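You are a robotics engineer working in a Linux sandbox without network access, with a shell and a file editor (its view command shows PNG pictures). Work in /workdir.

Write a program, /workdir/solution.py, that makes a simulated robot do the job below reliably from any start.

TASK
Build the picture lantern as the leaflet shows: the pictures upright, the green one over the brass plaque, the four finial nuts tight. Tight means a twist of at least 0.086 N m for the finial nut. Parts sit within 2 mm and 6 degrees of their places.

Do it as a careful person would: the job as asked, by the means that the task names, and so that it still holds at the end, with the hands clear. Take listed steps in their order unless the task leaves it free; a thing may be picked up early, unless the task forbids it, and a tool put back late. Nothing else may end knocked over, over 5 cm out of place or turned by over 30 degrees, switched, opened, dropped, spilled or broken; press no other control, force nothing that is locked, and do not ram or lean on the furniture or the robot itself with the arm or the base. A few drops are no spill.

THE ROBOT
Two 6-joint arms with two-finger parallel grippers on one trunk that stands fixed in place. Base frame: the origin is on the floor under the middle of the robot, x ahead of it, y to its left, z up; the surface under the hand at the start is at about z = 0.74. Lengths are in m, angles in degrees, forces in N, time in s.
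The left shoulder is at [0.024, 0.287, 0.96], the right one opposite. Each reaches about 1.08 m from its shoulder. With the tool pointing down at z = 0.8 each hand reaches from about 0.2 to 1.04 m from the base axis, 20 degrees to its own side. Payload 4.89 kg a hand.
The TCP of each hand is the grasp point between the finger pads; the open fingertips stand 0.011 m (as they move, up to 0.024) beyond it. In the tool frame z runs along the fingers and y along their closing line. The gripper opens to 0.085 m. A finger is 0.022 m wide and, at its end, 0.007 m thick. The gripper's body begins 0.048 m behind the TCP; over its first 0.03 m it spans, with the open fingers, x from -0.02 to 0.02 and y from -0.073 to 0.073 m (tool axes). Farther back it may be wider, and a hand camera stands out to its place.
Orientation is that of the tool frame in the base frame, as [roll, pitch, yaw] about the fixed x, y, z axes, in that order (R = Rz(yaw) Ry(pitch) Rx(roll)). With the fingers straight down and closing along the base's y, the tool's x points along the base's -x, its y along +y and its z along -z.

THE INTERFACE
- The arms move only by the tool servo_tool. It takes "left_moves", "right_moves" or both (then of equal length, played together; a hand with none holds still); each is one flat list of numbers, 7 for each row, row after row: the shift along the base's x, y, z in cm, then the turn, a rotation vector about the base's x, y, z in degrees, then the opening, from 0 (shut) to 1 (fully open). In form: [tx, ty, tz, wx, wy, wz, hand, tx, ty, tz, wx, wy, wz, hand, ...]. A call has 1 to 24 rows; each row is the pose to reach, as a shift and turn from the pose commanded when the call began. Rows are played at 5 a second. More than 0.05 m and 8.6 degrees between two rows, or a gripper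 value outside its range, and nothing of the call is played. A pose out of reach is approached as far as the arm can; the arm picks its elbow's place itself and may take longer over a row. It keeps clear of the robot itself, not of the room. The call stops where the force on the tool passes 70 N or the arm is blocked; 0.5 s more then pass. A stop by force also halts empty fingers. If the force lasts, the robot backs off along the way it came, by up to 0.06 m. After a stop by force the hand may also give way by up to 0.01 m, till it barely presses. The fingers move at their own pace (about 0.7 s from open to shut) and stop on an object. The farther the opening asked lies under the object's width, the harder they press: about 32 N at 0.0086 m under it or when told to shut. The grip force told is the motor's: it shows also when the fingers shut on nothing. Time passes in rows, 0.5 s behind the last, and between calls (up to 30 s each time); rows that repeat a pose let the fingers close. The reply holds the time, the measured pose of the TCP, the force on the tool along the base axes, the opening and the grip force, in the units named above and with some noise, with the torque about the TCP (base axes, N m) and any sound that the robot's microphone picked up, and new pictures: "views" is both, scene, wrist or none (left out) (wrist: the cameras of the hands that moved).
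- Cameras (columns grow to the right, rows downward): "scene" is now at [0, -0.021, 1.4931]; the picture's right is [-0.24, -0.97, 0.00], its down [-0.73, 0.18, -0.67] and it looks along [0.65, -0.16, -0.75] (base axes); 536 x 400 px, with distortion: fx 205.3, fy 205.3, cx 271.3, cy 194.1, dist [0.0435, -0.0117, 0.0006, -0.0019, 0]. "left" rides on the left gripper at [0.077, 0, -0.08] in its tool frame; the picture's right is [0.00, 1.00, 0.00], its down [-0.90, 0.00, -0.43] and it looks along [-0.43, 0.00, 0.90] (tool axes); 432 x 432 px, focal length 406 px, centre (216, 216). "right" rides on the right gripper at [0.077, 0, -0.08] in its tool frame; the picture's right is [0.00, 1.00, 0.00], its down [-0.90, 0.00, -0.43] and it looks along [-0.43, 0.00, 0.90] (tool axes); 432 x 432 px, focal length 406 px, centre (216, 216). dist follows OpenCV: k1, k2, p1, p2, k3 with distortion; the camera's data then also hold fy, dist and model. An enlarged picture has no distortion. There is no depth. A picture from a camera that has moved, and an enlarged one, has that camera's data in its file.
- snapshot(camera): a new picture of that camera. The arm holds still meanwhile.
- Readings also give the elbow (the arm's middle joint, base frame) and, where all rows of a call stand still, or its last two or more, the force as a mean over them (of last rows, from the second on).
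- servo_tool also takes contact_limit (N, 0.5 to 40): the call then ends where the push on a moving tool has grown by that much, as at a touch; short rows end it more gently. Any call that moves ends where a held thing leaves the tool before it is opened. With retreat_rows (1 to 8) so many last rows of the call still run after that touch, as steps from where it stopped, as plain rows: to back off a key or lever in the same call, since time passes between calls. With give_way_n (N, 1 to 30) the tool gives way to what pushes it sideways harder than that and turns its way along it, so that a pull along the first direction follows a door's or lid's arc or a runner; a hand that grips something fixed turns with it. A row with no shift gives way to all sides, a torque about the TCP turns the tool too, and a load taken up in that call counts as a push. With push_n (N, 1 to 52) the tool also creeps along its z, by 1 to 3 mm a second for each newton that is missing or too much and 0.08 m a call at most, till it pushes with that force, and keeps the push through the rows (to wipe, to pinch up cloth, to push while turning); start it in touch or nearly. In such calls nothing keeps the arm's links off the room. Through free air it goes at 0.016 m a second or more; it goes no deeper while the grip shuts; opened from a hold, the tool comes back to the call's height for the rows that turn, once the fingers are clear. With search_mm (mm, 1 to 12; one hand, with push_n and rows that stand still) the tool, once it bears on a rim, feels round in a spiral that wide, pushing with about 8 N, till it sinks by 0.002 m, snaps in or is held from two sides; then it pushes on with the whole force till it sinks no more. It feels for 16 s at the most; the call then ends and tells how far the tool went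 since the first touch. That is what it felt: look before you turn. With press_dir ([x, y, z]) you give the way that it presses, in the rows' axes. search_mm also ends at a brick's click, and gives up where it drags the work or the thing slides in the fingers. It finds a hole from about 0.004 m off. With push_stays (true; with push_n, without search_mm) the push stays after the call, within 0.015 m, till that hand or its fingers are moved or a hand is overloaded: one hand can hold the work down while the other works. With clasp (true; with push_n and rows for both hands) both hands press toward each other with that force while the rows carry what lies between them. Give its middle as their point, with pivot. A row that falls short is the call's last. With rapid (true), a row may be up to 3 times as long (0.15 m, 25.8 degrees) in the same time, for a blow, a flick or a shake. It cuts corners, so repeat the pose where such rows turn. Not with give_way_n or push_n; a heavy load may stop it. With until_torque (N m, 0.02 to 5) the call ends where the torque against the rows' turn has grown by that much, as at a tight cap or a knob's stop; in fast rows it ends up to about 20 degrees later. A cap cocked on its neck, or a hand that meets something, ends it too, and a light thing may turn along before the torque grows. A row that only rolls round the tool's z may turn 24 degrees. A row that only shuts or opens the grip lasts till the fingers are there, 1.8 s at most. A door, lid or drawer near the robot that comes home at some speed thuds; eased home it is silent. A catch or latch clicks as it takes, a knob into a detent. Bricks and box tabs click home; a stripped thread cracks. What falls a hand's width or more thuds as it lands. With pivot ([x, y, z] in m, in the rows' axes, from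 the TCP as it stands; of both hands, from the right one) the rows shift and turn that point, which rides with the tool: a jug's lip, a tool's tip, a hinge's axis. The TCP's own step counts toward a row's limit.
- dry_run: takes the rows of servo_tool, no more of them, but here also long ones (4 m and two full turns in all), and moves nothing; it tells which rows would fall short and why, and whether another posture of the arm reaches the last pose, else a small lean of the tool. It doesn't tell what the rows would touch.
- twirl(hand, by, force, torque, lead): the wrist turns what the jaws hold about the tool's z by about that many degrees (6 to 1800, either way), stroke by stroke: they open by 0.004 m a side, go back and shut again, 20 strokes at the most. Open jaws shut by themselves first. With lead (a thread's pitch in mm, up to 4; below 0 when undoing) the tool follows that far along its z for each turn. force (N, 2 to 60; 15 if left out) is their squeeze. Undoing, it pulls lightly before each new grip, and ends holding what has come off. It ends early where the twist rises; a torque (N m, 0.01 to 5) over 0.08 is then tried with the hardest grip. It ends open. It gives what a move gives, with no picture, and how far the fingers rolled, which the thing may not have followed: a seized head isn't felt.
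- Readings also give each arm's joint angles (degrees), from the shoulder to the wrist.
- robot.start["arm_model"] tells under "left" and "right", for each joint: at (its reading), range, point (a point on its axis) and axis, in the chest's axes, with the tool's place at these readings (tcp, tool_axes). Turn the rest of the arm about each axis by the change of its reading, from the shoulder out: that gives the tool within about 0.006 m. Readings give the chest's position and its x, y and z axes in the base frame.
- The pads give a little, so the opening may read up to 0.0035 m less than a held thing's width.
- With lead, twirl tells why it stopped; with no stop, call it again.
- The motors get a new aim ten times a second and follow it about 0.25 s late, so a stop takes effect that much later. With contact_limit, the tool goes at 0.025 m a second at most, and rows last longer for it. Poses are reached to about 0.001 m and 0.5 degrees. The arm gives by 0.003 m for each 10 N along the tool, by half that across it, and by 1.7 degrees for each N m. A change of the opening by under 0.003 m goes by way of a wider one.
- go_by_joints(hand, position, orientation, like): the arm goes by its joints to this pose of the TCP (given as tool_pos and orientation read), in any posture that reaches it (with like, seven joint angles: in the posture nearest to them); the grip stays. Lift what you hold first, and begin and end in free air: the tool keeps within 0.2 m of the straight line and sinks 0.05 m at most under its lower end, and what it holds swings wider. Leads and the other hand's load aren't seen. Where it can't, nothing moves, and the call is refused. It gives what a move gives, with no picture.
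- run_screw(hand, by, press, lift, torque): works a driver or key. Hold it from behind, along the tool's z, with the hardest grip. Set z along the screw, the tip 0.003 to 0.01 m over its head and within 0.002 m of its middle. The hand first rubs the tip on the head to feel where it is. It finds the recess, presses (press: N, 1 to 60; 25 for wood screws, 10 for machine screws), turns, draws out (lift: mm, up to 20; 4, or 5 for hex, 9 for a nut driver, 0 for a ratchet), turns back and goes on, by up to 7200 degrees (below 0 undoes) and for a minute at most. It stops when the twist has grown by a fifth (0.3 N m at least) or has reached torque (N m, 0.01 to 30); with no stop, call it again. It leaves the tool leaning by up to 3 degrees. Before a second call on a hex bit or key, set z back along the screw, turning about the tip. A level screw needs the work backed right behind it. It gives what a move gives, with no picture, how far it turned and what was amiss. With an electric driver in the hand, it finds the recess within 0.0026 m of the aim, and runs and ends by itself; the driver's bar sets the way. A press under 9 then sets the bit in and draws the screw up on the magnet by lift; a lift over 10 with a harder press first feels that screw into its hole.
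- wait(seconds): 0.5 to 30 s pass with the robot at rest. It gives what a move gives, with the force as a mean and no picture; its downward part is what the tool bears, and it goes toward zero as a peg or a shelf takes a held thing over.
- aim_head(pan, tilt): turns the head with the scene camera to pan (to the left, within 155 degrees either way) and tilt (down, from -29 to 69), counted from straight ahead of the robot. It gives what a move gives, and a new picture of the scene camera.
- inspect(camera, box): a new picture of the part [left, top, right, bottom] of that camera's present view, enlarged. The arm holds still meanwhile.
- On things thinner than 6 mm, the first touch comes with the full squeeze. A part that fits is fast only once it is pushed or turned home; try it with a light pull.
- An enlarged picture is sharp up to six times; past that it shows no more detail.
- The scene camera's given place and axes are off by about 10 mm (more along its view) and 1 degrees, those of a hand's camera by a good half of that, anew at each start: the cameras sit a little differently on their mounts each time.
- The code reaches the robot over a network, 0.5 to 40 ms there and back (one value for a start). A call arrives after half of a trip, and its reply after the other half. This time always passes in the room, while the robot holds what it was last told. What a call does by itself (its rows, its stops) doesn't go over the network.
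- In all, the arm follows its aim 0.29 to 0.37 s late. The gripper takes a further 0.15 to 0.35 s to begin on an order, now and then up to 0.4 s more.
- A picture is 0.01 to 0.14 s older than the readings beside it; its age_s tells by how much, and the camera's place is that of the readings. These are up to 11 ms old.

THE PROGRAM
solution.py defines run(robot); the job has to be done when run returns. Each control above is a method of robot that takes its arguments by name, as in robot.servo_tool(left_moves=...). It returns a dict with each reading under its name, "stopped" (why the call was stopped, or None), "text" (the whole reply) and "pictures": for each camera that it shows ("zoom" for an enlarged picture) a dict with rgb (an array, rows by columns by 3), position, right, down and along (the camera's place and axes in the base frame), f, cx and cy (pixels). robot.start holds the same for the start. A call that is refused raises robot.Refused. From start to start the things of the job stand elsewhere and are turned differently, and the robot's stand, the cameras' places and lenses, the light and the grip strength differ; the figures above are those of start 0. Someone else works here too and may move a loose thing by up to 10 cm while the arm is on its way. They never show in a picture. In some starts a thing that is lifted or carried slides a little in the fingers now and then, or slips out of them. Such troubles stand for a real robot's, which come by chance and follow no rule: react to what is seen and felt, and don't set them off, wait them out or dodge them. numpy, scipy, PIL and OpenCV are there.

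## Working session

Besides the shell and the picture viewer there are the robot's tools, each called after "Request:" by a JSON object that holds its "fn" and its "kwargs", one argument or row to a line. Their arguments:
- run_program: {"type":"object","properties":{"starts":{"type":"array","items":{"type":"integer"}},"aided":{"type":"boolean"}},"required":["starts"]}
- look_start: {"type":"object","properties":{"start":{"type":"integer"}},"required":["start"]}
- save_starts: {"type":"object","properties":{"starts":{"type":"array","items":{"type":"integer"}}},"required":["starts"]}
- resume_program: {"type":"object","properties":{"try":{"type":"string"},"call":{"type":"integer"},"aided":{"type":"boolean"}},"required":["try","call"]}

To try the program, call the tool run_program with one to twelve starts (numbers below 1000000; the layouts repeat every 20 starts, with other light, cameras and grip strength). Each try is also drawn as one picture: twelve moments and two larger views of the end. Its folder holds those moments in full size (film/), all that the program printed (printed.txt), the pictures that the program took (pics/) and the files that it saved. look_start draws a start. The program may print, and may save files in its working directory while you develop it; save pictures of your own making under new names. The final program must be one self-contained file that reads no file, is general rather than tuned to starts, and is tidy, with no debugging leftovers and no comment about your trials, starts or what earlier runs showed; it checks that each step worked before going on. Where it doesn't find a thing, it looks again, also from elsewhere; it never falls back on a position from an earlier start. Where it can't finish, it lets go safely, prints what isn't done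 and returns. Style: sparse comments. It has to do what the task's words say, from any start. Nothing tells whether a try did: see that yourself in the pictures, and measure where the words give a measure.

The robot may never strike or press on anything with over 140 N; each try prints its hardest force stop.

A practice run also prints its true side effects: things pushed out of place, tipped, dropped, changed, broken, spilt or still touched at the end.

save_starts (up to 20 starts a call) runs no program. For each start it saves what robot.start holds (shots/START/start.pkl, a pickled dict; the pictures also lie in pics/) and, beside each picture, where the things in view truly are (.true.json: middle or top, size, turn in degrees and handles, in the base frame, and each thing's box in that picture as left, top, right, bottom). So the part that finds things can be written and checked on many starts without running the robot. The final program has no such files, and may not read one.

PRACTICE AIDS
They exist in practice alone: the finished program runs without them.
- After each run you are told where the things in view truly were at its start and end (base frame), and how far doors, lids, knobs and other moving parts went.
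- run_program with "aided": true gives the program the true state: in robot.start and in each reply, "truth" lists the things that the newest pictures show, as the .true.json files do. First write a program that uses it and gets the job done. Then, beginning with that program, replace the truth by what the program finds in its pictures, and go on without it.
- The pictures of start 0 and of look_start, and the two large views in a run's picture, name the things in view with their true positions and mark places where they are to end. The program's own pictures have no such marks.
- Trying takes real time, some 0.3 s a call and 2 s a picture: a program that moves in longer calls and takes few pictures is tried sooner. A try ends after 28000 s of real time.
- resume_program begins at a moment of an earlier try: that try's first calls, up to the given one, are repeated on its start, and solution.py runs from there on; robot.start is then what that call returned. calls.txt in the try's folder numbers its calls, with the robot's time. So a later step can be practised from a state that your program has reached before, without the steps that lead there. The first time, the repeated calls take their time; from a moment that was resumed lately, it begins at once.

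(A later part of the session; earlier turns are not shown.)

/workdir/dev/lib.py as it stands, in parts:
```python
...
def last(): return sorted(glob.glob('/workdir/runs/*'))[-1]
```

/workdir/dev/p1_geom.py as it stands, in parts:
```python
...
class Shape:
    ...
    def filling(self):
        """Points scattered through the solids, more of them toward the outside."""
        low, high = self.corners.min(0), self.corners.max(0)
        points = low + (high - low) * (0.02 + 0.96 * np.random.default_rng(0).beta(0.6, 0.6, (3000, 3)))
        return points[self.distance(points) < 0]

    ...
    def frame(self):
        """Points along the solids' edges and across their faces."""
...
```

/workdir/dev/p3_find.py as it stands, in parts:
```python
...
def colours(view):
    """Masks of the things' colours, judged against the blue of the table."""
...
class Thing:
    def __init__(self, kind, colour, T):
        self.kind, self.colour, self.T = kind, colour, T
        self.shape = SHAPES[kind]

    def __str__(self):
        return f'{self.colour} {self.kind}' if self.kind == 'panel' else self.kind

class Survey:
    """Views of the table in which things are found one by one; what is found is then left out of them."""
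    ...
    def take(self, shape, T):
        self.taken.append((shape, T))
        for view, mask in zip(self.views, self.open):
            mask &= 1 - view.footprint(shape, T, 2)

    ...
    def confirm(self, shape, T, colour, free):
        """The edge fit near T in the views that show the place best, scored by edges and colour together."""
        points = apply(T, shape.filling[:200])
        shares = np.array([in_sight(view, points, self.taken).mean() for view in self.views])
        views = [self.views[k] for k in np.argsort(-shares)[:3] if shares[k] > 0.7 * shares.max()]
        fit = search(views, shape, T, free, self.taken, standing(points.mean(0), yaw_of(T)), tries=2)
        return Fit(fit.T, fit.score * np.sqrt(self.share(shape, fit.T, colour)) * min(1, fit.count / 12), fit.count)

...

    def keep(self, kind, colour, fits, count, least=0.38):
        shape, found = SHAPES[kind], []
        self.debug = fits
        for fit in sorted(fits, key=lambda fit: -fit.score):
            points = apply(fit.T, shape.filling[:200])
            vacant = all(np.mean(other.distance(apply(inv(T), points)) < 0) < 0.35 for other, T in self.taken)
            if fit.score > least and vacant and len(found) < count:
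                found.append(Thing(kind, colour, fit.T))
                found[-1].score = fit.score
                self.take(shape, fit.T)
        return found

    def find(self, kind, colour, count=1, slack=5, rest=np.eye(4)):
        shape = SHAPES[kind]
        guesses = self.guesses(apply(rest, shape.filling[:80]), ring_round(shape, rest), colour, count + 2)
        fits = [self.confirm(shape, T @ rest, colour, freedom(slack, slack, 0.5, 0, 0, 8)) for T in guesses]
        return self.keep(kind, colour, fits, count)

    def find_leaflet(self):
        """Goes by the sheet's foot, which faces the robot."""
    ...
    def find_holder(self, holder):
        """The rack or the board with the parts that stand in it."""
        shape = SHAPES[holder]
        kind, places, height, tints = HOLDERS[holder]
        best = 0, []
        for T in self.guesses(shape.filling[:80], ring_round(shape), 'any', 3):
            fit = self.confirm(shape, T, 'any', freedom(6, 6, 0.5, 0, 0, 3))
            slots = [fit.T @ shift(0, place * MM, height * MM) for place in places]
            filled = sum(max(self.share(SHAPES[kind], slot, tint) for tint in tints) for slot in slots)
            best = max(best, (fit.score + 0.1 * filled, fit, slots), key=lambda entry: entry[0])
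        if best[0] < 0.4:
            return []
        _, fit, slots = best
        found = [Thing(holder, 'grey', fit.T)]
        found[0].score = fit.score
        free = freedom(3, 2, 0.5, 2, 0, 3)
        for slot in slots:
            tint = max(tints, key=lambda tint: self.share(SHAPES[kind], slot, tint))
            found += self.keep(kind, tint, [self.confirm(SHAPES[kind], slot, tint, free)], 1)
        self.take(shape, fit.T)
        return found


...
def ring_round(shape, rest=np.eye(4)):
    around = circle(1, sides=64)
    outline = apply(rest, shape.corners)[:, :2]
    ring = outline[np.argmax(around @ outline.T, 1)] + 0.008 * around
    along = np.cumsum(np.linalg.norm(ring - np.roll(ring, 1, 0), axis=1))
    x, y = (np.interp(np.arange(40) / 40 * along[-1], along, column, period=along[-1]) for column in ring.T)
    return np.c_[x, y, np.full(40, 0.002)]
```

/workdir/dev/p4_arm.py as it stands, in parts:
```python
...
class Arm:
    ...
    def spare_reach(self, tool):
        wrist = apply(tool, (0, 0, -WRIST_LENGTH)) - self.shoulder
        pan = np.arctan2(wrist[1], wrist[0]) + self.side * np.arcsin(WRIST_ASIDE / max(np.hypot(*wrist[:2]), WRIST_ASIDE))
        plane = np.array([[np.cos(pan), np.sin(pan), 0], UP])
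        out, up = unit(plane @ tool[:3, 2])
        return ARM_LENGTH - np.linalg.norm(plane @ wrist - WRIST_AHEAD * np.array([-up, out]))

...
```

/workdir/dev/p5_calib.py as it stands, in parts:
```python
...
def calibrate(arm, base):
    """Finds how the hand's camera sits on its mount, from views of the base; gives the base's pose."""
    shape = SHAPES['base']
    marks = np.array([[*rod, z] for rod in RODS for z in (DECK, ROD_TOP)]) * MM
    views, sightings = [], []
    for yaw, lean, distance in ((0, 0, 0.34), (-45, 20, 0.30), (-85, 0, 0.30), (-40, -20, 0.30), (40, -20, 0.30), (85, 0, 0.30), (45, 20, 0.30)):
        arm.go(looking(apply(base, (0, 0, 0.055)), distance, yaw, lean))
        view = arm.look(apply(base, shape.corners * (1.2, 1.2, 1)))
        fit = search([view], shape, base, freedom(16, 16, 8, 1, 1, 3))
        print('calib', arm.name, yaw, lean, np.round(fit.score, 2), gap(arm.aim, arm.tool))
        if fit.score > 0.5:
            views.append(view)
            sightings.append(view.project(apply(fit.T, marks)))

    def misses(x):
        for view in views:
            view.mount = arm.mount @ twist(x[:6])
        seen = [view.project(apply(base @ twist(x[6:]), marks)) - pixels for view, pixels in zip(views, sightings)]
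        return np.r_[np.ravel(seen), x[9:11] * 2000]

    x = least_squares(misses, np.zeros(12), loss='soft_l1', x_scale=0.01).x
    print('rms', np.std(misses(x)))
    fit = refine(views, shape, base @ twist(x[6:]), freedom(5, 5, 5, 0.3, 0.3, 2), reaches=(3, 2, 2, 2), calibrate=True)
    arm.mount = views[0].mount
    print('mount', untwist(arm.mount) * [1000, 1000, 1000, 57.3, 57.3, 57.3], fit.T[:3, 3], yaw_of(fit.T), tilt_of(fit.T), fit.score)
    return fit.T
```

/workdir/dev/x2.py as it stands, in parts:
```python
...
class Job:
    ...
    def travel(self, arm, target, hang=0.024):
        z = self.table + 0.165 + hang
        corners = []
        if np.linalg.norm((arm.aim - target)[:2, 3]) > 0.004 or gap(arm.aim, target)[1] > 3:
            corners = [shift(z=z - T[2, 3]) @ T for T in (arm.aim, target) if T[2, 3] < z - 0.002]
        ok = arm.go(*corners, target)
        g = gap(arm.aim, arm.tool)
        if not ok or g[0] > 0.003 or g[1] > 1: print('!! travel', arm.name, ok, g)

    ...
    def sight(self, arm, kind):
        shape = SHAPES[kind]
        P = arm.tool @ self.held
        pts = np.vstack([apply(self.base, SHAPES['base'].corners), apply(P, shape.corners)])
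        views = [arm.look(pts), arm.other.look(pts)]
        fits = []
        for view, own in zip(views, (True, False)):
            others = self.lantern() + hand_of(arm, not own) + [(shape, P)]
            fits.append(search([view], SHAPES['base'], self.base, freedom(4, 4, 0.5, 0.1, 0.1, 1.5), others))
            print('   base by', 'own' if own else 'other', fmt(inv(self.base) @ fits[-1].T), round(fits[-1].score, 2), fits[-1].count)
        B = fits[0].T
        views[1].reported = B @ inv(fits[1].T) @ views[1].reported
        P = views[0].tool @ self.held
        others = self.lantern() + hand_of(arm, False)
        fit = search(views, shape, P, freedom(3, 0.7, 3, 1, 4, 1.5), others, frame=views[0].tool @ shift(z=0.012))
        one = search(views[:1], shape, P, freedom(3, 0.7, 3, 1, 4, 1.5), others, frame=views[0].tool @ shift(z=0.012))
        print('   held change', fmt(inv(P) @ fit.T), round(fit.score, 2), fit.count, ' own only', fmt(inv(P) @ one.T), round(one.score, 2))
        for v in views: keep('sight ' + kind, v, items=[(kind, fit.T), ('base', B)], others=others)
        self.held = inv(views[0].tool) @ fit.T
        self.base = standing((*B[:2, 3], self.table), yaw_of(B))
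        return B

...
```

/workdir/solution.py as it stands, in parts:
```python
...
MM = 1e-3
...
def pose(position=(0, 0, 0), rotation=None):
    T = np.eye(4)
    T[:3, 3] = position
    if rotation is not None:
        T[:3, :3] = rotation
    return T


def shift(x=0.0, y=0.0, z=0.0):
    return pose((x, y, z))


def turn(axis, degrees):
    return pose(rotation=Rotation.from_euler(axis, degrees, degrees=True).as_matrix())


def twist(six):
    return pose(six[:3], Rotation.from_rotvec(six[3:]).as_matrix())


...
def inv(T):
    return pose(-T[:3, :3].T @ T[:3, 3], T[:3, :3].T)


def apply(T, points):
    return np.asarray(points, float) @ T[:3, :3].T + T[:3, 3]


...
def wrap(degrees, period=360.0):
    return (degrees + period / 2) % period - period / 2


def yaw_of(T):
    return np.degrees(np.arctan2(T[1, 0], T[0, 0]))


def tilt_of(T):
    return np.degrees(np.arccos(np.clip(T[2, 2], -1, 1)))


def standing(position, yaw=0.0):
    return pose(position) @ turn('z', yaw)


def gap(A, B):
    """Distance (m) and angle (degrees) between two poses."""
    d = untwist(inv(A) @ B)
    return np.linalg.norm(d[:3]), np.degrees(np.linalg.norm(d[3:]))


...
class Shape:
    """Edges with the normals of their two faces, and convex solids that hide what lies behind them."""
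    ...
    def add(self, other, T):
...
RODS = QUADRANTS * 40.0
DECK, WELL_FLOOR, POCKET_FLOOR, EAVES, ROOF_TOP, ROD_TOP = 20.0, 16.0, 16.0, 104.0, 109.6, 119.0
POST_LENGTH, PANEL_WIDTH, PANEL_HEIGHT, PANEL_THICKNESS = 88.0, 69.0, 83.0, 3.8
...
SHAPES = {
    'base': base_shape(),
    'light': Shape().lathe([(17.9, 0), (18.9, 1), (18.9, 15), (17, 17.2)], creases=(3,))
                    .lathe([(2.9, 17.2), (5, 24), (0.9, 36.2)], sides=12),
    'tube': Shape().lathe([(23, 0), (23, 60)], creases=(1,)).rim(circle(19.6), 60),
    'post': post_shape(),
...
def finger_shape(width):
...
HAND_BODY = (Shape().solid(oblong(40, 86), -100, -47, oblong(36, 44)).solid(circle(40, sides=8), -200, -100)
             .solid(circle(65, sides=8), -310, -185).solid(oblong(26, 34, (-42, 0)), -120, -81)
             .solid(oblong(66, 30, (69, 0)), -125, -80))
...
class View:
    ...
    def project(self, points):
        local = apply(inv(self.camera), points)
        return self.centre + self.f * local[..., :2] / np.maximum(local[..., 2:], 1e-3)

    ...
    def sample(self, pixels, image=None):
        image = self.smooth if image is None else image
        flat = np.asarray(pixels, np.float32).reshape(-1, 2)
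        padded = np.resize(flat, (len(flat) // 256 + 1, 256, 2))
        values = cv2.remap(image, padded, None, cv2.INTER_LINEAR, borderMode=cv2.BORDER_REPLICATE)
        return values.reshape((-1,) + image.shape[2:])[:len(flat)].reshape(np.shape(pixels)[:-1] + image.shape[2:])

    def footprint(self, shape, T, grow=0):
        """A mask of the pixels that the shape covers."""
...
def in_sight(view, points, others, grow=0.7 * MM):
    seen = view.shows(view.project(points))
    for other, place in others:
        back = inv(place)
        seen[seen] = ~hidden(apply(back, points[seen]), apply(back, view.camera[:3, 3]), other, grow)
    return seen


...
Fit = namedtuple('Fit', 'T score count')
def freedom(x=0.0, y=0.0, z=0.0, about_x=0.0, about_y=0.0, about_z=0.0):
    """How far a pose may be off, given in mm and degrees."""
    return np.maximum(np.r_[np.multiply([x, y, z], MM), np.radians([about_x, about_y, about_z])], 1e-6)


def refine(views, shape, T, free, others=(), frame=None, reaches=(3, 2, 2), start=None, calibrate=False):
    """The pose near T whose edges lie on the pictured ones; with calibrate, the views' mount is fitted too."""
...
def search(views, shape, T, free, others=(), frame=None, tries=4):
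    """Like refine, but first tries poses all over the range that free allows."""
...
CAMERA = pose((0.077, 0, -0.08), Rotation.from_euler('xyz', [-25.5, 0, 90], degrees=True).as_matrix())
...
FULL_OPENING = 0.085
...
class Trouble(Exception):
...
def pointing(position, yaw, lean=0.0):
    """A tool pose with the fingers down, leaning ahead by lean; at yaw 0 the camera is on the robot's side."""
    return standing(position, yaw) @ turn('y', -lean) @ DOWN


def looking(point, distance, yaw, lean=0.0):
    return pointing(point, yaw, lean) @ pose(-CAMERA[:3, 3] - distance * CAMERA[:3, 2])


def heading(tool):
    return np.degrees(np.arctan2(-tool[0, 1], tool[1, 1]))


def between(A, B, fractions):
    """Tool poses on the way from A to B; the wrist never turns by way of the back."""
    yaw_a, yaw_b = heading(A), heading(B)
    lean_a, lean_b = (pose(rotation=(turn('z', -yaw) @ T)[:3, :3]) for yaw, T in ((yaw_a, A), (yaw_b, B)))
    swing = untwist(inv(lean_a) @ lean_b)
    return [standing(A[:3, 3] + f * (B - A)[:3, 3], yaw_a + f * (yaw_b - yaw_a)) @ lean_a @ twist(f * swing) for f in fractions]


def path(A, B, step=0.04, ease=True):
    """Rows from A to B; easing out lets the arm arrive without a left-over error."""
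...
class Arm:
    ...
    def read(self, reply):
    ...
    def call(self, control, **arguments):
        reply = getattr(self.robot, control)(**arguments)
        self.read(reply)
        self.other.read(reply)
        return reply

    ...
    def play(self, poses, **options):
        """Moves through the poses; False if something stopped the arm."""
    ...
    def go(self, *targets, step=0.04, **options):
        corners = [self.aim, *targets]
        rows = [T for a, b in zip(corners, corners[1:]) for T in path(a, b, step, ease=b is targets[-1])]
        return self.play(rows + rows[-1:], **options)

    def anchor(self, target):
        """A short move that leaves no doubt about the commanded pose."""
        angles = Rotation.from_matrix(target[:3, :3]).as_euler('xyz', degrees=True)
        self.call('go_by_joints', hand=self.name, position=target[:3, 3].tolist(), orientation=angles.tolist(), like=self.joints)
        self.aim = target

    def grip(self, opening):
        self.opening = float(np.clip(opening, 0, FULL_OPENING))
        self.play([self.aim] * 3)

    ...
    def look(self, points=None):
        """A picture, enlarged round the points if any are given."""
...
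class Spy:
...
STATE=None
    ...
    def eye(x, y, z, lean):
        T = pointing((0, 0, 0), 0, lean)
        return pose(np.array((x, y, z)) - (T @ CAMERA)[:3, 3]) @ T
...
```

View /workdir/tmp/a.png

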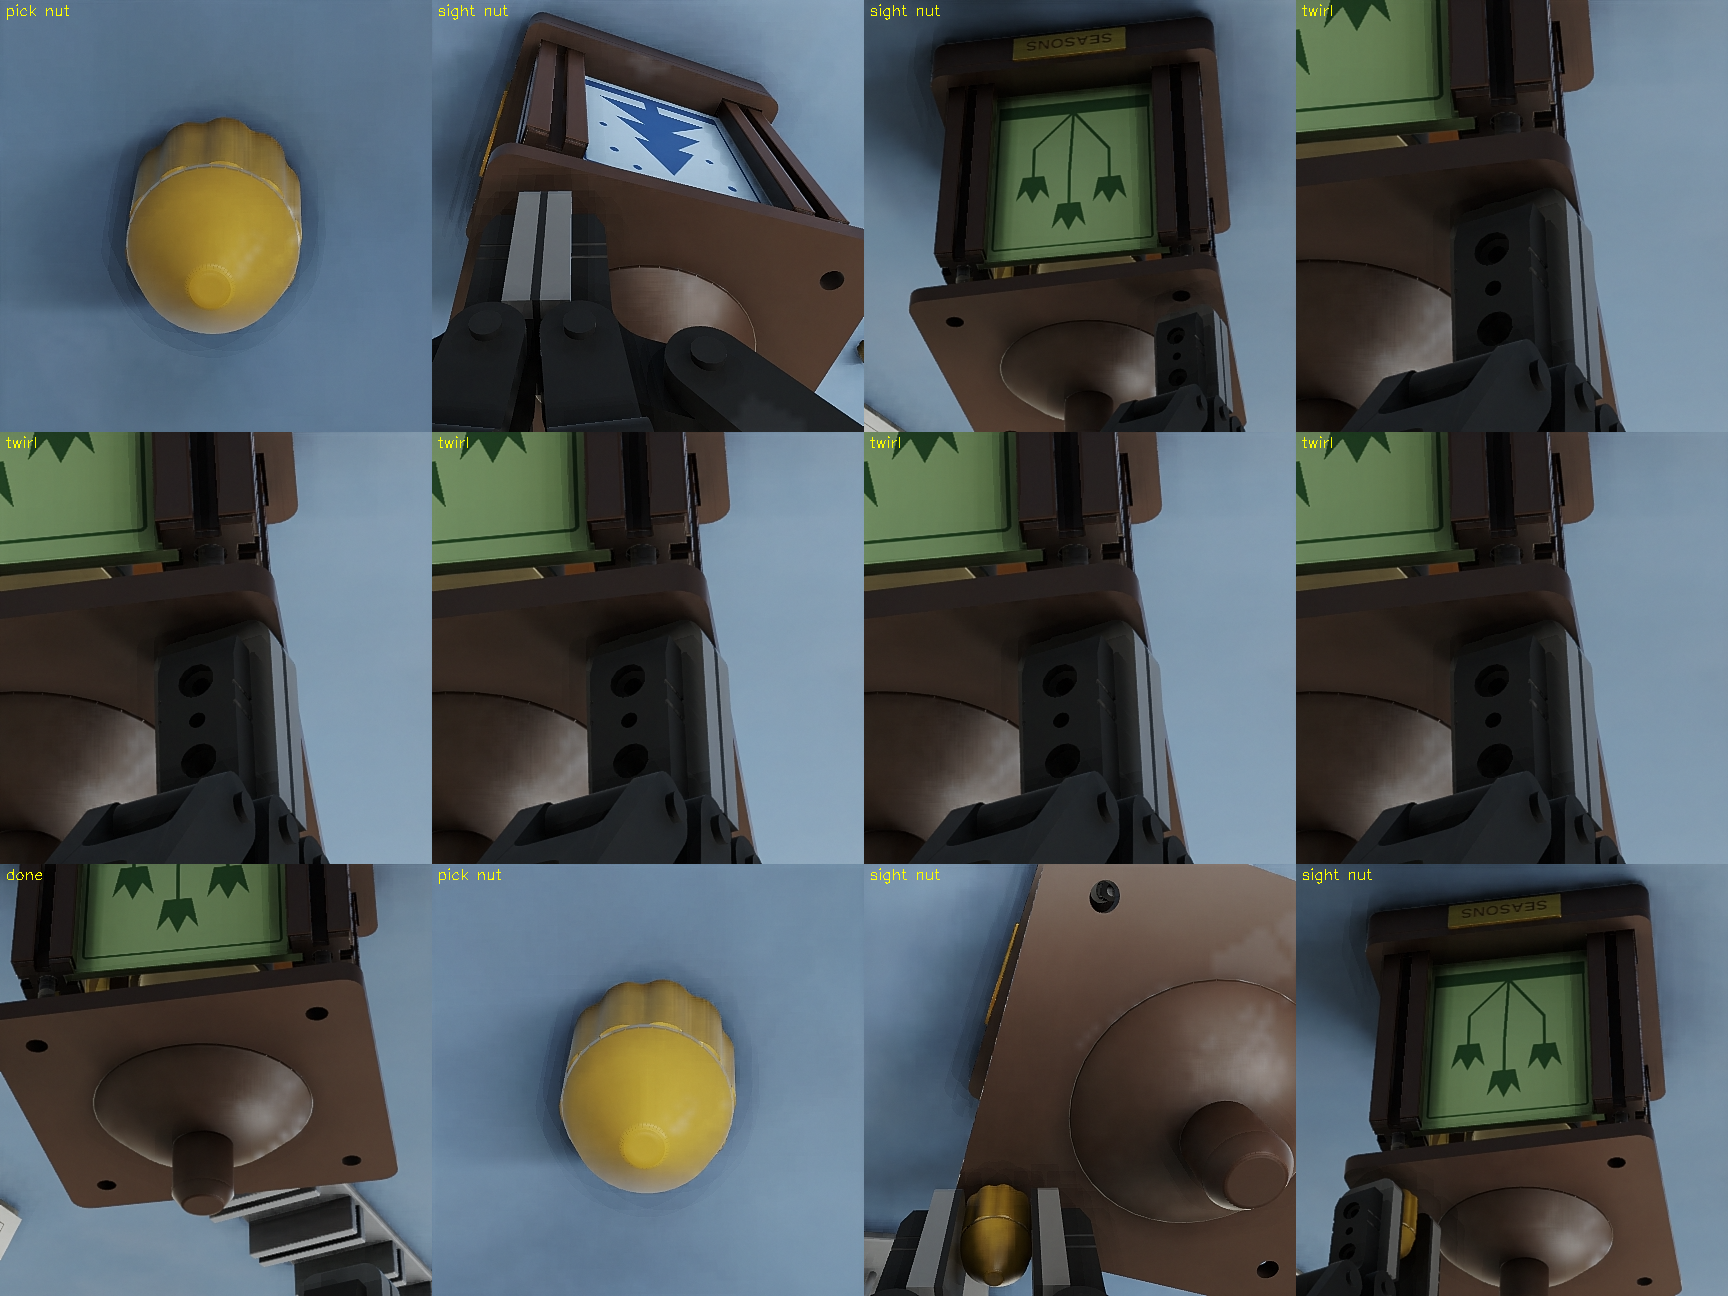

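```bash
cd /workdir && rm dev/p5_calib.py && cat > dev/p5_job.py <<'E'


# ---------------------------------------------------------------- the job

# Width between the fingers, TCP above the part's foot and height at which it meets the lantern (mm);
# the turn after which it looks the same (degrees, 0 if round); how exactly it has to be aimed (mm).
Kind = namedtuple('Kind', 'width grip entry period aim')
KINDS = {
    'light': Kind(37.8, 29, DECK, 0, 0.4),
    'tube': Kind(46, 56, WELL_FLOOR + 17.2, 0, 0.5),
    'post': Kind(17.9, 84, ROD_TOP, 90, 0.35),
    'panel': Kind(PANEL_THICKNESS, 87, EAVES, 180, 0.2),
    'roof': Kind(18, 41, ROD_TOP, 90, 0.35),
    'nut': Kind(17.8, 27, ROD_TOP, 0, 0.35),
}

# The leaflet's steps, in the frame of the base, whose plaque faces -y.
STEPS = [
    [Thing('light', 'white', shift(z=WELL_FLOOR * MM))],
    [Thing('tube', 'cream', shift(z=DECK * MM))],
    [Thing('post', 'brown', shift(*rod * MM, POCKET_FLOOR * MM)) for rod in RODS],
    *[[Thing('panel', colour, turn('z', side) @ shift(0, -40 * MM, DECK * MM))]
      for colour, side in (('blue', -90), ('orange', 180), ('yellow', 90), ('green', 0))],
    [Thing('roof', 'brown', shift(z=EAVES * MM))],
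    [Thing('nut', 'brass', shift(*rod * MM, ROOF_TOP * MM)) for rod in RODS],
]
PLAQUE = np.array([[x, y, z] for x in np.linspace(-18, 18, 13) for y, z in ((-58, 8), (-58, 12), (-58, 14), (-57, 15))]) * MM
TABLE = 0.74
TOURS = [((0.46, 0.40, -10), (0.46, 0.13, -10), (0.66, 0.15, -20), (0.68, 0.42, -20)),
         ((0.36, 0.50, -20), (0.36, 0.20, -20), (0.56, 0.06, 0), (0.60, 0.30, 0), (0.64, 0.56, -10))]
CALIBRATION_VIEWS = ((0, 0, 0.34), (-45, 20, 0.42), (-85, 0, 0.28), (-40, -20, 0.24), (40, -20, 0.24), (85, 0, 0.28), (45, 20, 0.42))

Plan = namedtuple('Plan', 'cost arm part goal hold seat')


class Lost(Exception):
    """A thing is not where it was thought to be."""


def around(shape, T, margin):
    corners = apply(T, shape.corners)
    return np.vstack([corners + step * margin for step in np.vstack([np.eye(3), -np.eye(3)])])


def hand_of(arm, body=False):
    return [(finger_shape(arm.width / MM), arm.tool)] + [(HAND_BODY, arm.tool)] * body


def clearance(tool, opening, points):
    local = apply(inv(tool), points)
    local = local[np.hypot(local[:, 0], local[:, 1]) < 0.13]
    return min(shape.distance(local).min() for shape in (finger_shape(opening), HAND_BODY)) if len(local) else 0.05


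class Job:
    def __init__(self, robot):
        self.robot = robot
        self.arms = left, right = Arm(robot, 'left'), Arm(robot, 'right')
        left.other, right.other = right, left
        self.table = TABLE
        self.base = None
        self.things = []
        self.built = []

    def wanted(self):
        return [goal for step in STEPS for goal in step if goal not in self.built]

    def lantern(self):
        """The base and what is built on it, as one shape."""
        shape = Shape().add(SHAPES['base'], np.eye(4))
        for goal in self.built:
            shape.add(goal.shape, goal.T)
        return shape

    def surroundings(self, skip=None):
        return [(thing.shape, thing.T) for thing in self.things if thing is not skip]

    def obstacles(self, skip=None):
        solids = self.surroundings(skip) + [(SHAPES['base'], self.base)] + [(goal.shape, self.base @ goal.T) for goal in self.built]
        return np.vstack([apply(T, shape.frame) for shape, T in solids])

    # ------------------------------------------------------------ getting about

    def cruising_height(self):
        return self.table + (0.162 if any(goal.kind == 'roof' for goal in self.built) else 0.137)

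    def travel(self, arm, target, hang=0.024, **options):
        """Up, across and down, so that what hangs below the TCP passes over everything."""
        leaflet = [apply(thing.T, thing.shape.frame) for thing in self.things if thing.kind == 'leaflet']
        corners = []
        if np.linalg.norm((arm.aim - target)[:2, 3]) > 0.004 or gap(arm.aim, target)[1] > 3:
            for z in self.cruising_height() + hang + np.array([0, 0.05, 0.1, 0.15]):
                ends = [shift(z=max(z - T[2, 3], 0)) @ T for T in (arm.aim, target)]
                corners = [end for end, T in zip(ends, (arm.aim, target)) if z > T[2, 3] + 0.002]
                sweep = [shift(z=-down) @ T for T in between(*ends, np.linspace(0.1, 0.9, 9)) for down in (0, hang - 0.024)]
                if all(clearance(T, 60, points) > 0.02 for points in leaflet for T in sweep):
                    break
        done = arm.go(*corners, target, **options)
        if not done or gap(target, arm.tool)[0] > 0.003: log('!! travel', arm.name, done, fmt(inv(target) @ arm.tool))  #dbg
        return done

    def post(self, arm, x, y, lean):
        """Brings the camera to a place high over the table."""
        tool = pointing((0, 0, 0), 0, lean)
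        arm.opening = FULL_OPENING
        self.travel(arm, pose((x, arm.side * y, self.table + 0.5) - (tool @ CAMERA)[:3, 3]) @ tool, 0.15)

    def park(self, arm):
        self.post(arm, *TOURS[0][0])

    def watch(self, arm):
        place = looking(apply(self.base, (0, 0, 0.1)), 0.47, -arm.side * 62, 30)
        if gap(arm.aim, place)[0] > 0.02:
            arm.opening = FULL_OPENING
            self.travel(arm, place)

    def settle(self, arm, target, tip, tolerance, across=None):
        """The arm moves in steps of a millimetre, so the approach is repeated until the tip arrives well."""
        goal = apply(target, tip)
        arm.anchor(target)
        misses = []  #dbg
        for _ in range(14):
            miss = goal - apply(arm.tool, tip)
            off = np.linalg.norm(miss[:2])
            misses.append(round(float(off * 1000), 2))  #dbg
            if (off if across is None else max(abs(miss @ across), off / 3)) < tolerance:
                break
            place = pose(arm.tool[:3, 3] + miss, target[:3, :3])
            arm.play([pose(np.full(3, k * MM)) @ place for k in (1, 2, 1, 0, 0)], give_way_n=8)
        log('   settle', misses, 'miss', miss * 1000, 'angle', round(gap(target, arm.tool)[1], 2))

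    def lower(self, arm, z, step):
        """Lets the hand down to that height; False at a touch."""
        if z > arm.aim[2, 3] - 0.0005:
            return True
        return arm.play(path(arm.aim, shift(z=z - arm.aim[2, 3]) @ arm.aim, step, ease=False), contact_limit=6, give_way_n=2)

    def rise(self, arm, height):
        arm.play(path(arm.aim, shift(z=height) @ arm.aim, 0.006, ease=False), give_way_n=3)

    # ------------------------------------------------------------ finding out where things are

    def tour(self, stops):
        views = []
        for arm in sorted(self.arms, key=lambda arm: arm.side * arm.tool[1, 3]):
            self.park(arm)
        for arm in self.arms:
            for stop in stops:
                self.post(arm, *stop)
                views.append(arm.look())
                keep('survey', views[-1])
            self.park(arm)
        return views

    def find_lantern(self, survey):
        shape = self.lantern()
        guesses = survey.guesses(SHAPES['base'].filling[:80], ring_round(shape), 'any' if self.built else 'brown', 4)
        turns = (0, 90, 180, 270) if len(self.built) > 2 else (0,)
        fits = [survey.confirm(shape, T @ turn('z', k), 'any', freedom(8, 8, 0.5, 0, 0, 8)) for T in guesses for k in turns]
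        if self.base is not None:
            fits.append(survey.confirm(shape, self.base, 'any', freedom(3, 3, 0.5, 0, 0, 2)))
        fit = max(fits, key=lambda fit: fit.score, default=Fit(None, 0, 0))
        log('find lantern', [round(float(f.score), 2) for f in fits])
        if fit.score < 0.4:
            return False
        yaw = yaw_of(fit.T) if self.base is None else yaw_of(self.base) + wrap(yaw_of(fit.T) - yaw_of(self.base), 90)
        self.base = standing((*fit.T[:2, 3], self.table), yaw)
        self.face_plaque(survey.views)
        survey.take(shape, self.base)
        return True

    def face_plaque(self, views):
        """Turns the base's frame so that the plaque is on its -y side; False if the views leave that open."""
        sides, lantern = [self.base @ turn('z', k) for k in (0, 90, 180, 270)], [(self.lantern(), self.base)]
        hits, seen = np.zeros((2, 4))
        for view in views:
            masks = colours(view)
            brass = (masks['brass'] | masks['yellow']).astype(np.float32)
            for k, side in enumerate(sides):
                points = apply(side, PLAQUE)
                points = points[in_sight(view, points, lantern + [(view.fingers, view.tool)], 0)]
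                if len(points):
                    hits[k], seen[k] = hits[k] + view.sample(view.project(points), brass).sum(), seen[k] + len(points)
        shares = hits / (seen + 10)
        log('plaque', shares, seen)
        if shares.max() < 0.15 + 2 * np.sort(shares)[-2]:
            return False
        self.base = sides[np.argmax(shares)]
        return True

    def calibrate(self, arm):
        """Finds how the hand's camera sits on its mount, from views of the base; gives those views."""
        shape = SHAPES['base']
        marks = np.array([[*rod, z] for rod in RODS for z in (DECK, ROD_TOP)]) * MM
        views, sightings = [], []
        for yaw, lean, distance in CALIBRATION_VIEWS:
            places = [looking(apply(self.base, (0, 0, 0.055)), distance, yaw, lean + more) for more in (0, 10, 20, 30, 40)]
            self.travel(arm, next((T for T in places if arm.spare_reach(T) > 0.01), places[-1]))
            view = arm.look(around(shape, self.base, 0.015))
            view.blind = view.footprint(view.fingers, view.tool, 4)
            fit = search([view], shape, self.base, freedom(16, 16, 10, 1, 1, 3))
            keep('calib', view, items=[('base', fit.T)]); log('calib', arm.name, yaw, round(fit.score, 2), fit.count)
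            if fit.score > 0.5:
                views.append(view)
                sightings.append(view.project(apply(fit.T, marks)))
        self.park(arm)
        if len(views) < 5:
            raise Lost('the base')

        def misses(x):
            for view in views:
                view.mount = arm.mount @ twist(x[:6])
            seen = [view.project(apply(self.base @ twist(x[6:]), marks)) - pixels for view, pixels in zip(views, sightings)]
            return np.r_[np.ravel(seen), x[9:11] * 2000]

        x = least_squares(misses, np.zeros(12), loss='soft_l1', x_scale=0.01).x
        misses(x)
        fit = refine(views, shape, self.base @ twist(x[6:]), freedom(5, 5, 5, 0.1, 0.1, 2), reaches=(3, 2, 2, 2), calibrate=True)
        log('mount', arm.name, fmt(views[0].mount), 'base', fmt(fit.T), round(fit.score, 2))
        if fit.score < 0.55:
            raise Lost('the base')
        arm.mount, self.table = views[0].mount, fit.T[2, 3]
        self.base = standing(fit.T[:3, 3], yaw_of(fit.T))
        return views

    def get_ready(self):
        views = []
        for stops in TOURS * 2:
            views = views[-10:] + self.tour(stops)
            survey = Survey(views, self.table)
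            self.things = survey.find_leaflet()
            try:
                if self.find_lantern(survey):
                    close, bases = [], []
                    for arm in self.arms:
                        close.append(self.calibrate(arm))
                        bases.append(self.base)
                    if gap(*bases)[0] < 0.003:
                        self.base = standing(np.mean(bases, 0)[:3, 3], yaw_of(self.base))
                        self.table = self.base[2, 3]
                        for arm, own in zip(self.arms, close):
                            refine(own, SHAPES['base'], self.base, freedom(0, 0, 0, 0, 0, 0.1), calibrate=True)
                            arm.mount = own[0].mount
                        if self.face_plaque(sum(close, [])):
                            return self.take_stock(views)
            except Lost:
                views = []
        raise Trouble('the base and its plaque were not found')

    def take_stock(self, views):
        for view in views:
            view.mount = view.arm.mount
        survey = Survey(views, self.table)
        wanted = [goal.kind for goal in self.wanted()]
        things = survey.find_leaflet()
        if not self.find_lantern(survey):
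            survey.take(self.lantern(), self.base)
        things += survey.find('roof', 'brown', wanted.count('roof'))
        things += survey.find_holder('rack') + survey.find_holder('board')
        for kind, colour in (('tube', 'cream'), ('light', 'white'), ('nut', 'brass')):
            things += survey.find(kind, colour, wanted.count(kind))
        self.things = things
        report_stock(self)  #dbg

    def look_for(self, goal):
        """Looks round, from more places if need be, until a part for that goal is known."""
        views = []
        for stops in TOURS:
            views += self.tour(stops)
            self.take_stock(views)
            if any(str(thing) == str(goal) for thing in self.things):
                return
        raise Trouble(f'no {goal} was found')

    # ------------------------------------------------------------ fetching a part

    def plans(self, part, goal):
        """The ways to take the part to that goal."""
        kind = KINDS[part.kind]
        here, there = self.obstacles(part), self.obstacles(part)
        upright = standing(part.T[:3, 3], yaw_of(part.T))
        for yaw in range(0, 360, kind.period or 30):
            for lean in (0, 14) if part.kind in ('post', 'panel') else (0,):
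                hold = pointing((0, 0, (kind.grip - 15) * MM), yaw, lean) @ shift(z=-0.015)
                grasp = upright @ hold
                if abs(heading(grasp)) > 125:
                    continue
                room = clearance(grasp, kind.width + 14, here)
                for spin in range(0, 360, kind.period or 90):
                    seat = goal.T @ turn('z', spin - (0 if kind.period else yaw))
                    home = self.base @ seat @ hold
                    if abs(heading(home)) > 125:
                        continue
                    snug = min(room, 2 * clearance(home, kind.width + 10, there))
                    high = [shift(z=self.cruising_height() - T[2, 3]) @ T @ hold for T in (upright, self.base @ seat)]
                    for arm in self.arms:
                        spare = min(arm.spare_reach(T) for T in high)
                        cost = (max(0, 0.012 - snug) * 500 + max(0, 0.025 - spare) * 300 + lean / 10
                                + (abs(heading(grasp)) + 2 * abs(heading(home))) / 200
                                + max(0, arm.side * (self.base - part.T)[1, 3]) * 8)
                        if snug > 0.001 and spare > -0.005:
                            yield Plan(cost, arm, part, goal, hold, seat)

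    def choose(self, goals):
        """The cheapest plan for the goal that is hardest to serve."""
        parts = [thing for thing in self.things if str(thing) == str(goals[0])]
        best = [min((plan for part in parts for plan in self.plans(part, goal)), key=lambda plan: plan.cost, default=None) for goal in goals]
        return max(filter(None, best), key=lambda plan: plan.cost, default=None)

    def spot(self, arm, part, slack):
        """The part's pose as the hand's own camera sees it."""
        view = arm.look(around(part.shape, part.T, slack * MM + 0.004))
        lean = {'panel': (2.5, 0), 'post': (1, 1)}.get(part.kind, (0, 0))
        free = freedom(slack, slack, 0.2, *lean, slack * 0.6 * bool(KINDS[part.kind].period))
        fit = search([view], part.shape, part.T, free, self.surroundings(part) + hand_of(arm))
        keep('spot ' + part.kind, view, items=[(part.kind, fit.T)], others=self.surroundings(part) + hand_of(arm)); log('   spot', part, fmt(inv(part.T) @ fit.T), round(fit.score, 2), fit.count)
        if fit.score < 0.45:
            raise Lost(part)
        return fit.T

    def holds(self, arm, part):
        return 0.5 < arm.width / MM / KINDS[part.kind].width and arm.width / MM < KINDS[part.kind].width + 3

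    def fetch(self, plan):
        """Takes the part up; gives its pose in the tool's frame."""
        arm, part, kind = plan.arm, plan.part, KINDS[plan.part.kind]
        self.watch(arm.other)
        if np.linalg.norm((arm.other.tool - part.T)[:2, 3]) < 0.25:
            self.park(arm.other)
        arm.opening = (kind.width + 14) * MM
        top = part.shape.corners[:, 2].max()
        self.travel(arm, shift(z=max(0.07, 0.13 - kind.grip * MM)) @ part.T @ plan.hold)
        part.T = self.spot(arm, part, 7)
        grasp = part.T @ plan.hold
        above = shift(z=top + 0.03 - kind.grip * MM) @ grasp
        if not self.travel(arm, above, contact_limit=6):
            raise Lost(part)
        self.settle(arm, above, np.zeros(3), 0.0006)
        if not arm.play(path(arm.aim, grasp, 0.005, ease=False) + [grasp], contact_limit=6, give_way_n=8):
            raise Lost(part)
        self.spot(arm, part, 1.5)
        arm.grip(0)
        log('   gripped', arm.width, arm.force, fmt(inv(grasp) @ arm.tool))
        held = inv(arm.tool) @ part.T
        self.things.remove(part)
        if self.holds(arm, part):
            self.rise(arm, 0.03)
        if not self.holds(arm, part):
            raise Lost(part)
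        return held

    # ------------------------------------------------------------ fitting a part

    def sight_lantern(self, arm, views, hiding):
        """The base's pose for the arm's own view; the other view is shifted to agree with it."""
        lantern = self.lantern()
        built = [(goal.shape, self.base @ goal.T) for goal in self.built]
        fits = []
        for view in views:
            others = hiding + hand_of(arm, view.arm is not arm)
            fit = search([view], lantern, self.base, freedom(4, 4, 0.5, 0.1, 0.1, 2), others)
            built = [(goal.shape, fit.T @ goal.T) for goal in self.built]
            fine = refine([view], SHAPES['base'], fit.T, freedom(0.3, 0.3, 0.2, 0.03, 0.03, 0.3), others + built)
            fits.append(Fit(fine.T, fit.score, fit.count))
            log('   base by', view.arm.name, fmt(inv(self.base) @ fit.T), round(fit.score, 2), fit.count, 'fine', fmt(inv(fit.T) @ fine.T), round(fine.score, 2), fine.count)
        own, other = (fit.score > 0.4 and fit.count > 60 for fit in fits)
        if not (own or other):
            return None
        base = fits[0 if own else 1].T
        if own and other:
            views[1].reported = base @ inv(fits[1].T) @ views[1].reported
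        self.base = standing((*base[:2, 3], self.table), yaw_of(base))
        return base

    def sight(self, arm, part, held):
        """The poses of the base and of the part in the hand, from both hands' cameras."""
        T = arm.tool @ held
        points = np.vstack([around(SHAPES['base'], self.base, 0.004), around(part.shape, T, 0.004)])
        views = [arm.look(points), arm.other.look(points)]
        T = views[0].tool @ held
        base = self.sight_lantern(arm, views, [(part.shape, T)])
        if base is None:
            return None, held
        others = [(self.lantern(), base)] + hand_of(arm)
        spin = 8 if part.kind == 'roof' else 1.5
        for free in (freedom(2.5, 0.7, 3, 1, 4, spin), freedom(10, 0.7, 12, 1, 18, spin)):
            fit = search(views, part.shape, T, free, others, frame=views[0].tool @ shift(z=0.012))
            log('   held change', fmt(inv(T) @ fit.T), round(fit.score, 2), fit.count)
            if fit.score > 0.55:
                break
        for view in views: keep('sight ' + part.kind, view, items=[(part.kind, fit.T), ('base', base)], others=others)  #dbg
        return base, (inv(views[0].tool) @ fit.T if fit.score > 0.4 else held)

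    def follow_lantern(self, arm, part, held):
        """Finds the lantern again while one hand is full."""
        self.travel(arm, shift(z=0.05) @ arm.aim)
        views = [arm.look(), arm.other.look()]
        for stop in TOURS[0] + TOURS[1]:
            survey = Survey(views, self.table)
            survey.take(part.shape, arm.tool @ held)
            if self.find_lantern(survey):
                return
            self.post(arm.other, *stop)
            views.append(arm.other.look())
        raise Trouble('the base was not found again')

    def wiggle(self, arm):
        square = [(1, 0), (1, 1), (0, 1), (-1, 1), (-1, 0), (-1, -1), (0, -1), (1, -1), (1, 0), (0, 0), (0, 0)]
        arm.play([shift(x * MM, y * MM) @ arm.aim for x, y in square], push_n=2, press_dir=[0, 0, -1])
        arm.aim = arm.tool

    def insert(self, arm, part, held, seat):
        """Lowers the part to its seat; gives how far above that it stays."""
        kind = KINDS[part.kind]
        home = seat @ inv(held)
        floor, lift = home[2, 3], self.table + kind.entry * MM - seat[2, 3]
        start = shift(z=lift + 0.005) @ home
        if arm.aim[2, 3] > start[2, 3] + 0.03 and not arm.go(shift(z=0.005) @ start, contact_limit=6):
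            return arm.tool[2, 3] - floor
        self.settle(arm, start, held[:3, 3], kind.aim * MM, seat[:3, 1] if part.kind == 'panel' else None)
        for _ in range(4):
            for height, step in ((lift - 0.005, 0.001), (0.009, 0.003), (-0.005, 0.001)):
                if not self.lower(arm, floor + height, step):
                    break
            stuck = arm.tool[2, 3] - floor
            log('   touch', fmt(inv(seat) @ arm.tool @ held), arm.force)
            if part.kind == 'nut' or stuck < 0.001 and part.kind != 'post':
                break
            self.wiggle(arm)
            log('   wiggled', fmt(inv(seat) @ arm.tool @ held), arm.force)
            if arm.tool[2, 3] - floor > stuck - 0.0008 or arm.tool[2, 3] - floor < 0.001:
                break
        return arm.tool[2, 3] - floor

    def let_go(self, arm, width):
        arm.grip((width + 10) * MM)
        self.rise(arm, 0.03)

    def check(self, arm, goal):
        """The part's pose in the base's frame, if it is seen near its seat."""
        self.travel(arm, looking(apply(self.base, (0, 0, 0.09)), 0.3, heading(arm.aim), 15))
        points = np.vstack([around(SHAPES['base'], self.base, 0.004), around(goal.shape, self.base @ goal.T, 0.01)])
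        views = [arm.look(points), arm.other.look(points)]
        base = self.sight_lantern(arm, views, [(goal.shape, self.base @ goal.T)])
        if base is None:
            return None
        others = [(self.lantern(), base)] + hand_of(arm)
        fit = search(views, goal.shape, base @ goal.T @ shift(z=0.002), freedom(1.5, 1.5, 4, 1, 1, 2), others)
        for view in views: keep('check ' + goal.kind, view, items=[(goal.kind, fit.T)], others=others)  #dbg
        log('   placed', fmt(inv(base @ goal.T) @ fit.T), round(fit.score, 2), fit.count)
        return inv(base) @ fit.T if fit.score > 0.4 else None

    def screw(self, arm, goal):
        for _ in range(7):
            reply = arm.call('twirl', hand=arm.name, by=1800, force=15, torque=0.12, lead=0.8)
            arm.aim = arm.tool
            log('   twirl', fmt(inv(self.base @ goal.T) @ arm.tool), arm.force, arm.torque, reply['time_s'])
            keep('twirl', arm.other.look(around(goal.shape, self.base @ goal.T, 0.015)))
            if reply['stopped']:
                break
        arm.opening = arm.width

    def fit_in(self, plan, held):
        arm, part, kind = plan.arm, plan.part, KINDS[plan.part.kind]
        for _ in range(5):
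            self.watch(arm.other)
            hover = shift(z=self.cruising_height() - (self.base @ plan.seat)[2, 3]) @ self.base @ plan.seat @ inv(held)
            self.travel(arm, hover, kind.grip * MM)
            if not self.holds(arm, part):
                raise Lost(part)
            base, held = self.sight(arm, part, held)
            if base is None:
                self.follow_lantern(arm, part, held)
                continue
            seat = plan.seat
            if not kind.period:
                seat = seat @ turn('z', yaw_of(arm.tool @ held) - yaw_of(base @ seat))
            high = self.insert(arm, part, held, base @ seat)
            if not self.holds(arm, part):
                raise Lost(part)
            if part.kind == 'nut':
                self.screw(arm, plan.goal)
                return self.let_go(arm, kind.width)
            if high < 0.003:
                return self.let_go(arm, kind.width)
            self.rise(arm, max(0.005, self.table + kind.entry * MM + 0.005 - (arm.tool @ held)[2, 3]))
        raise Trouble(f'the {part} does not go into its place')

    def build(self):
        self.get_ready()
        save(self, 'ready')  #dbg
        for step in STEPS:
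            setbacks = 0
            while goals := [goal for goal in step if goal not in self.built]:
                plan = self.choose(goals)
                try:
                    if plan is None:
                        raise Lost(goals[0])
                    log('PLAN', plan.part, plan.arm.name, 'cost %.2f' % plan.cost, 'headings %.0f %.0f' % (heading(plan.part.T @ plan.hold), heading(self.base @ plan.seat @ plan.hold)), 'lean %.0f' % (180 - tilt_of(plan.hold)), 'call', self.robot.n, self.robot.last['time_s'])
                    self.fit_in(plan, self.fetch(plan))
                    self.check(plan.arm, plan.goal)
                    self.built.append(plan.goal)
                    save(self, 'built%d' % len(self.built))  #dbg
                except Lost as lost:
                    log('!! LOST', lost, 'call', self.robot.n); report_truth(self)
                    setbacks += 1
                    if setbacks > 6:
                        raise Trouble(f'the {goals[0]} could not be fetched') from None
                    if plan:
                        self.let_go(plan.arm, KINDS[plan.part.kind].width)
                    self.look_for(goals[0])

    def withdraw(self):
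        for arm in sorted(self.arms, key=lambda arm: arm.side * arm.tool[1, 3]):
            self.park(arm)


def run(robot):
    robot = Spy(robot)  #dbg
    job = Job(robot)
    resume(job)  #dbg
    try:
        job.build()
    except Trouble as trouble:
        print(f'Stopped: {trouble}.')
    job.withdraw()
    report_truth(job)  #dbg
    if job.wanted():
        print('Not done:', ', '.join(map(str, job.wanted())))
E
cat > dev/devtools.py <<'E'


import pickle, base64, builtins, time, re
np.set_printoptions(precision=3, suppress=True, linewidth=200)
_log = open('log.txt', 'w')
def log(*a):
    builtins.print(*a, file=_log, flush=True)
def print(*a):
    log(*a); builtins.print(*a)
class Spy:
    """Counts calls and keeps the truth."""
    def __init__(self, robot, n=0):
        self._r = robot; self.start = robot.start; self.Refused = robot.Refused; self.n = n; self.last = robot.start
        self.truth = robot.start.get('truth'); self.verbose = False
    def __getattr__(self, name):
        f = getattr(self._r, name)
        def g(**k):
            self.n += 1
            try: r = f(**k)
            except self.Refused as e:
                log('!! REFUSED', self.n, name, e); raise
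            if 'time_s' in r: self.last = r
            if r.get('truth'): self.truth = r['truth']
            extra = r.get('text', '').split('head pan')[-1].split('\n')[1:]
            extra = [e for e in extra if e.strip() and 'joints allow' not in e and 'truth' not in e[:8]]
            if extra and name not in ('inspect', 'snapshot'): log('   [%d] %s: %s' % (self.n, name, ' | '.join(extra).replace('the force on the tool changed by as much as was asked; the commanded pose now lies on the row\'s line, as far along as the tool got', 'touch')[:600]))
            return r
        return g
TRUE = {'lantern base':'base','battery tea light':'light','diffuser tube':'tube','corner post':'post','lantern roof':'roof','finial nut':'nut','peg board':'board','panel rack':'rack','summer panel':'yellow panel','winter panel':'blue panel','spring panel':'green panel','autumn panel':'orange panel'}
def true_pose(t):
    T = standing((t['centre'][0], t['centre'][1], t['foot_top_z'][0]), t['yaw'])
    return T @ shift(y=0.001) if t['name'] == 'lantern base' else T
_views = open('views.pkl', 'wb')
def keep(tag, view, **k):
    k['others'] = [(o.solids, T) for o, T in k.get('others', ())]
    pickle.dump(dict(tag=tag, rgb=view.rgb.astype(np.uint8), f=view.f, centre=view.centre, reported=view.reported, mount=view.mount, tool=view.tool, arm=view.arm.name, width=view.arm.width, n=view.arm.robot.n, **k), _views); _views.flush()
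def fmt(T):
    return '%s mm %s deg' % (np.round(T[:3, 3] * 1000, 2), np.round(Rotation.from_matrix(T[:3, :3]).as_euler('xyz', degrees=True), 2))
def report_stock(job):
    log('STOCK', len(job.things), 'base', fmt(job.base), '; '.join('%s %.2f %s%s' % (t, t.score, np.round(t.T[:2, 3], 3), ' tilt %.0f' % tilt_of(t.T) if tilt_of(t.T) > 5 else '') for t in job.things))
def report_truth(job):
    if job.robot.start.get('truth') is None: return
    job.robot.snapshot(camera='scene')
    log('TRUTH', '; '.join('%s %s y%.0f t%.0f' % (TRUE.get(t['name'], t['name']), t['centre'], t['yaw'], t['tilt']) for t in job.robot.truth))
GOALS = [g for step in STEPS for g in step]
def save(job, tag):
    pickle.dump(dict(n=job.robot.n, base=job.base, table=job.table, mounts=[a.mount for a in job.arms], openings=[a.opening for a in job.arms],
                     built=[GOALS.index(g) for g in job.built], things=[(t.kind, t.colour, t.T, t.score) for t in job.things]), open('state_%s.pkl' % tag, 'wb'))
    log('== saved', tag, 'at call', job.robot.n, 'time', job.robot.last['time_s'])
def resume(job):
    if STATE is None: return
    s = pickle.loads(base64.b64decode(STATE))
    job.robot.n, job.base, job.table, job.built = s['n'], s['base'], s['table'], [GOALS[i] for i in s['built']]
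    for a, m, o in zip(job.arms, s['mounts'], s['openings']): a.mount, a.opening = m, o
    job.things = []
    for kind, colour, T, score in s['things']: job.things.append(Thing(kind, colour, T)); job.things[-1].score = score
    job.get_ready = lambda: None
E
cat > dev/build.py <<'E'
import sys,glob,base64,re
# usage: build.py final | build.py dev [experiment.py] [state.pkl]
src=''.join(open(f).read() for f in sorted(glob.glob('/workdir/dev/p[0-9]_*.py')))
if sys.argv[1]=='final':
    src=''.join(l for l in src.splitlines(True) if '#dbg' not in l and not re.match(r'\s*(log|keep)\(',l))
else:
    src+=open('/workdir/dev/devtools.py').read()
    state=[a for a in sys.argv[2:] if a.endswith('.pkl')]
    src+='\nSTATE=%r\n'%(base64.b64encode(open(state[0],'rb').read()) if state else None)
    for a in sys.argv[2:]:
        if a.endswith('.py'): src+=open(a).read()
compile(src,'solution.py','exec')
open('/workdir/solution.py','w').write(src)
print(len(src.splitlines()),'lines')
E
python3 - <<'E'
s=open('/workdir/dev/p3_find.py').read()
s=s.replace("        self.debug = fits\n","")
s=s.replace("found[-1].score = fit.score\n","found[-1].score = fit.score  #dbg\n").replace("found[0].score = fit.score\n","found[0].score = fit.score  #dbg\n")
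s=s.replace("def keep(","def accept(").replace("self.keep(","self.accept(")
s=s.replace('''        shape = SHAPES[kind]
        guesses = self.guesses(apply(rest''','''        shape = SHAPES[kind]
        if not count:
            return []
        guesses = self.guesses(apply(rest''')
open('/workdir/dev/p3_find.py','w').write(s)
E
python3 dev/build.py dev; python3 -m pyflakes solution.py 2>&1 | head
```

```text
1369 lines
python3.13: No module named pyflakes
```

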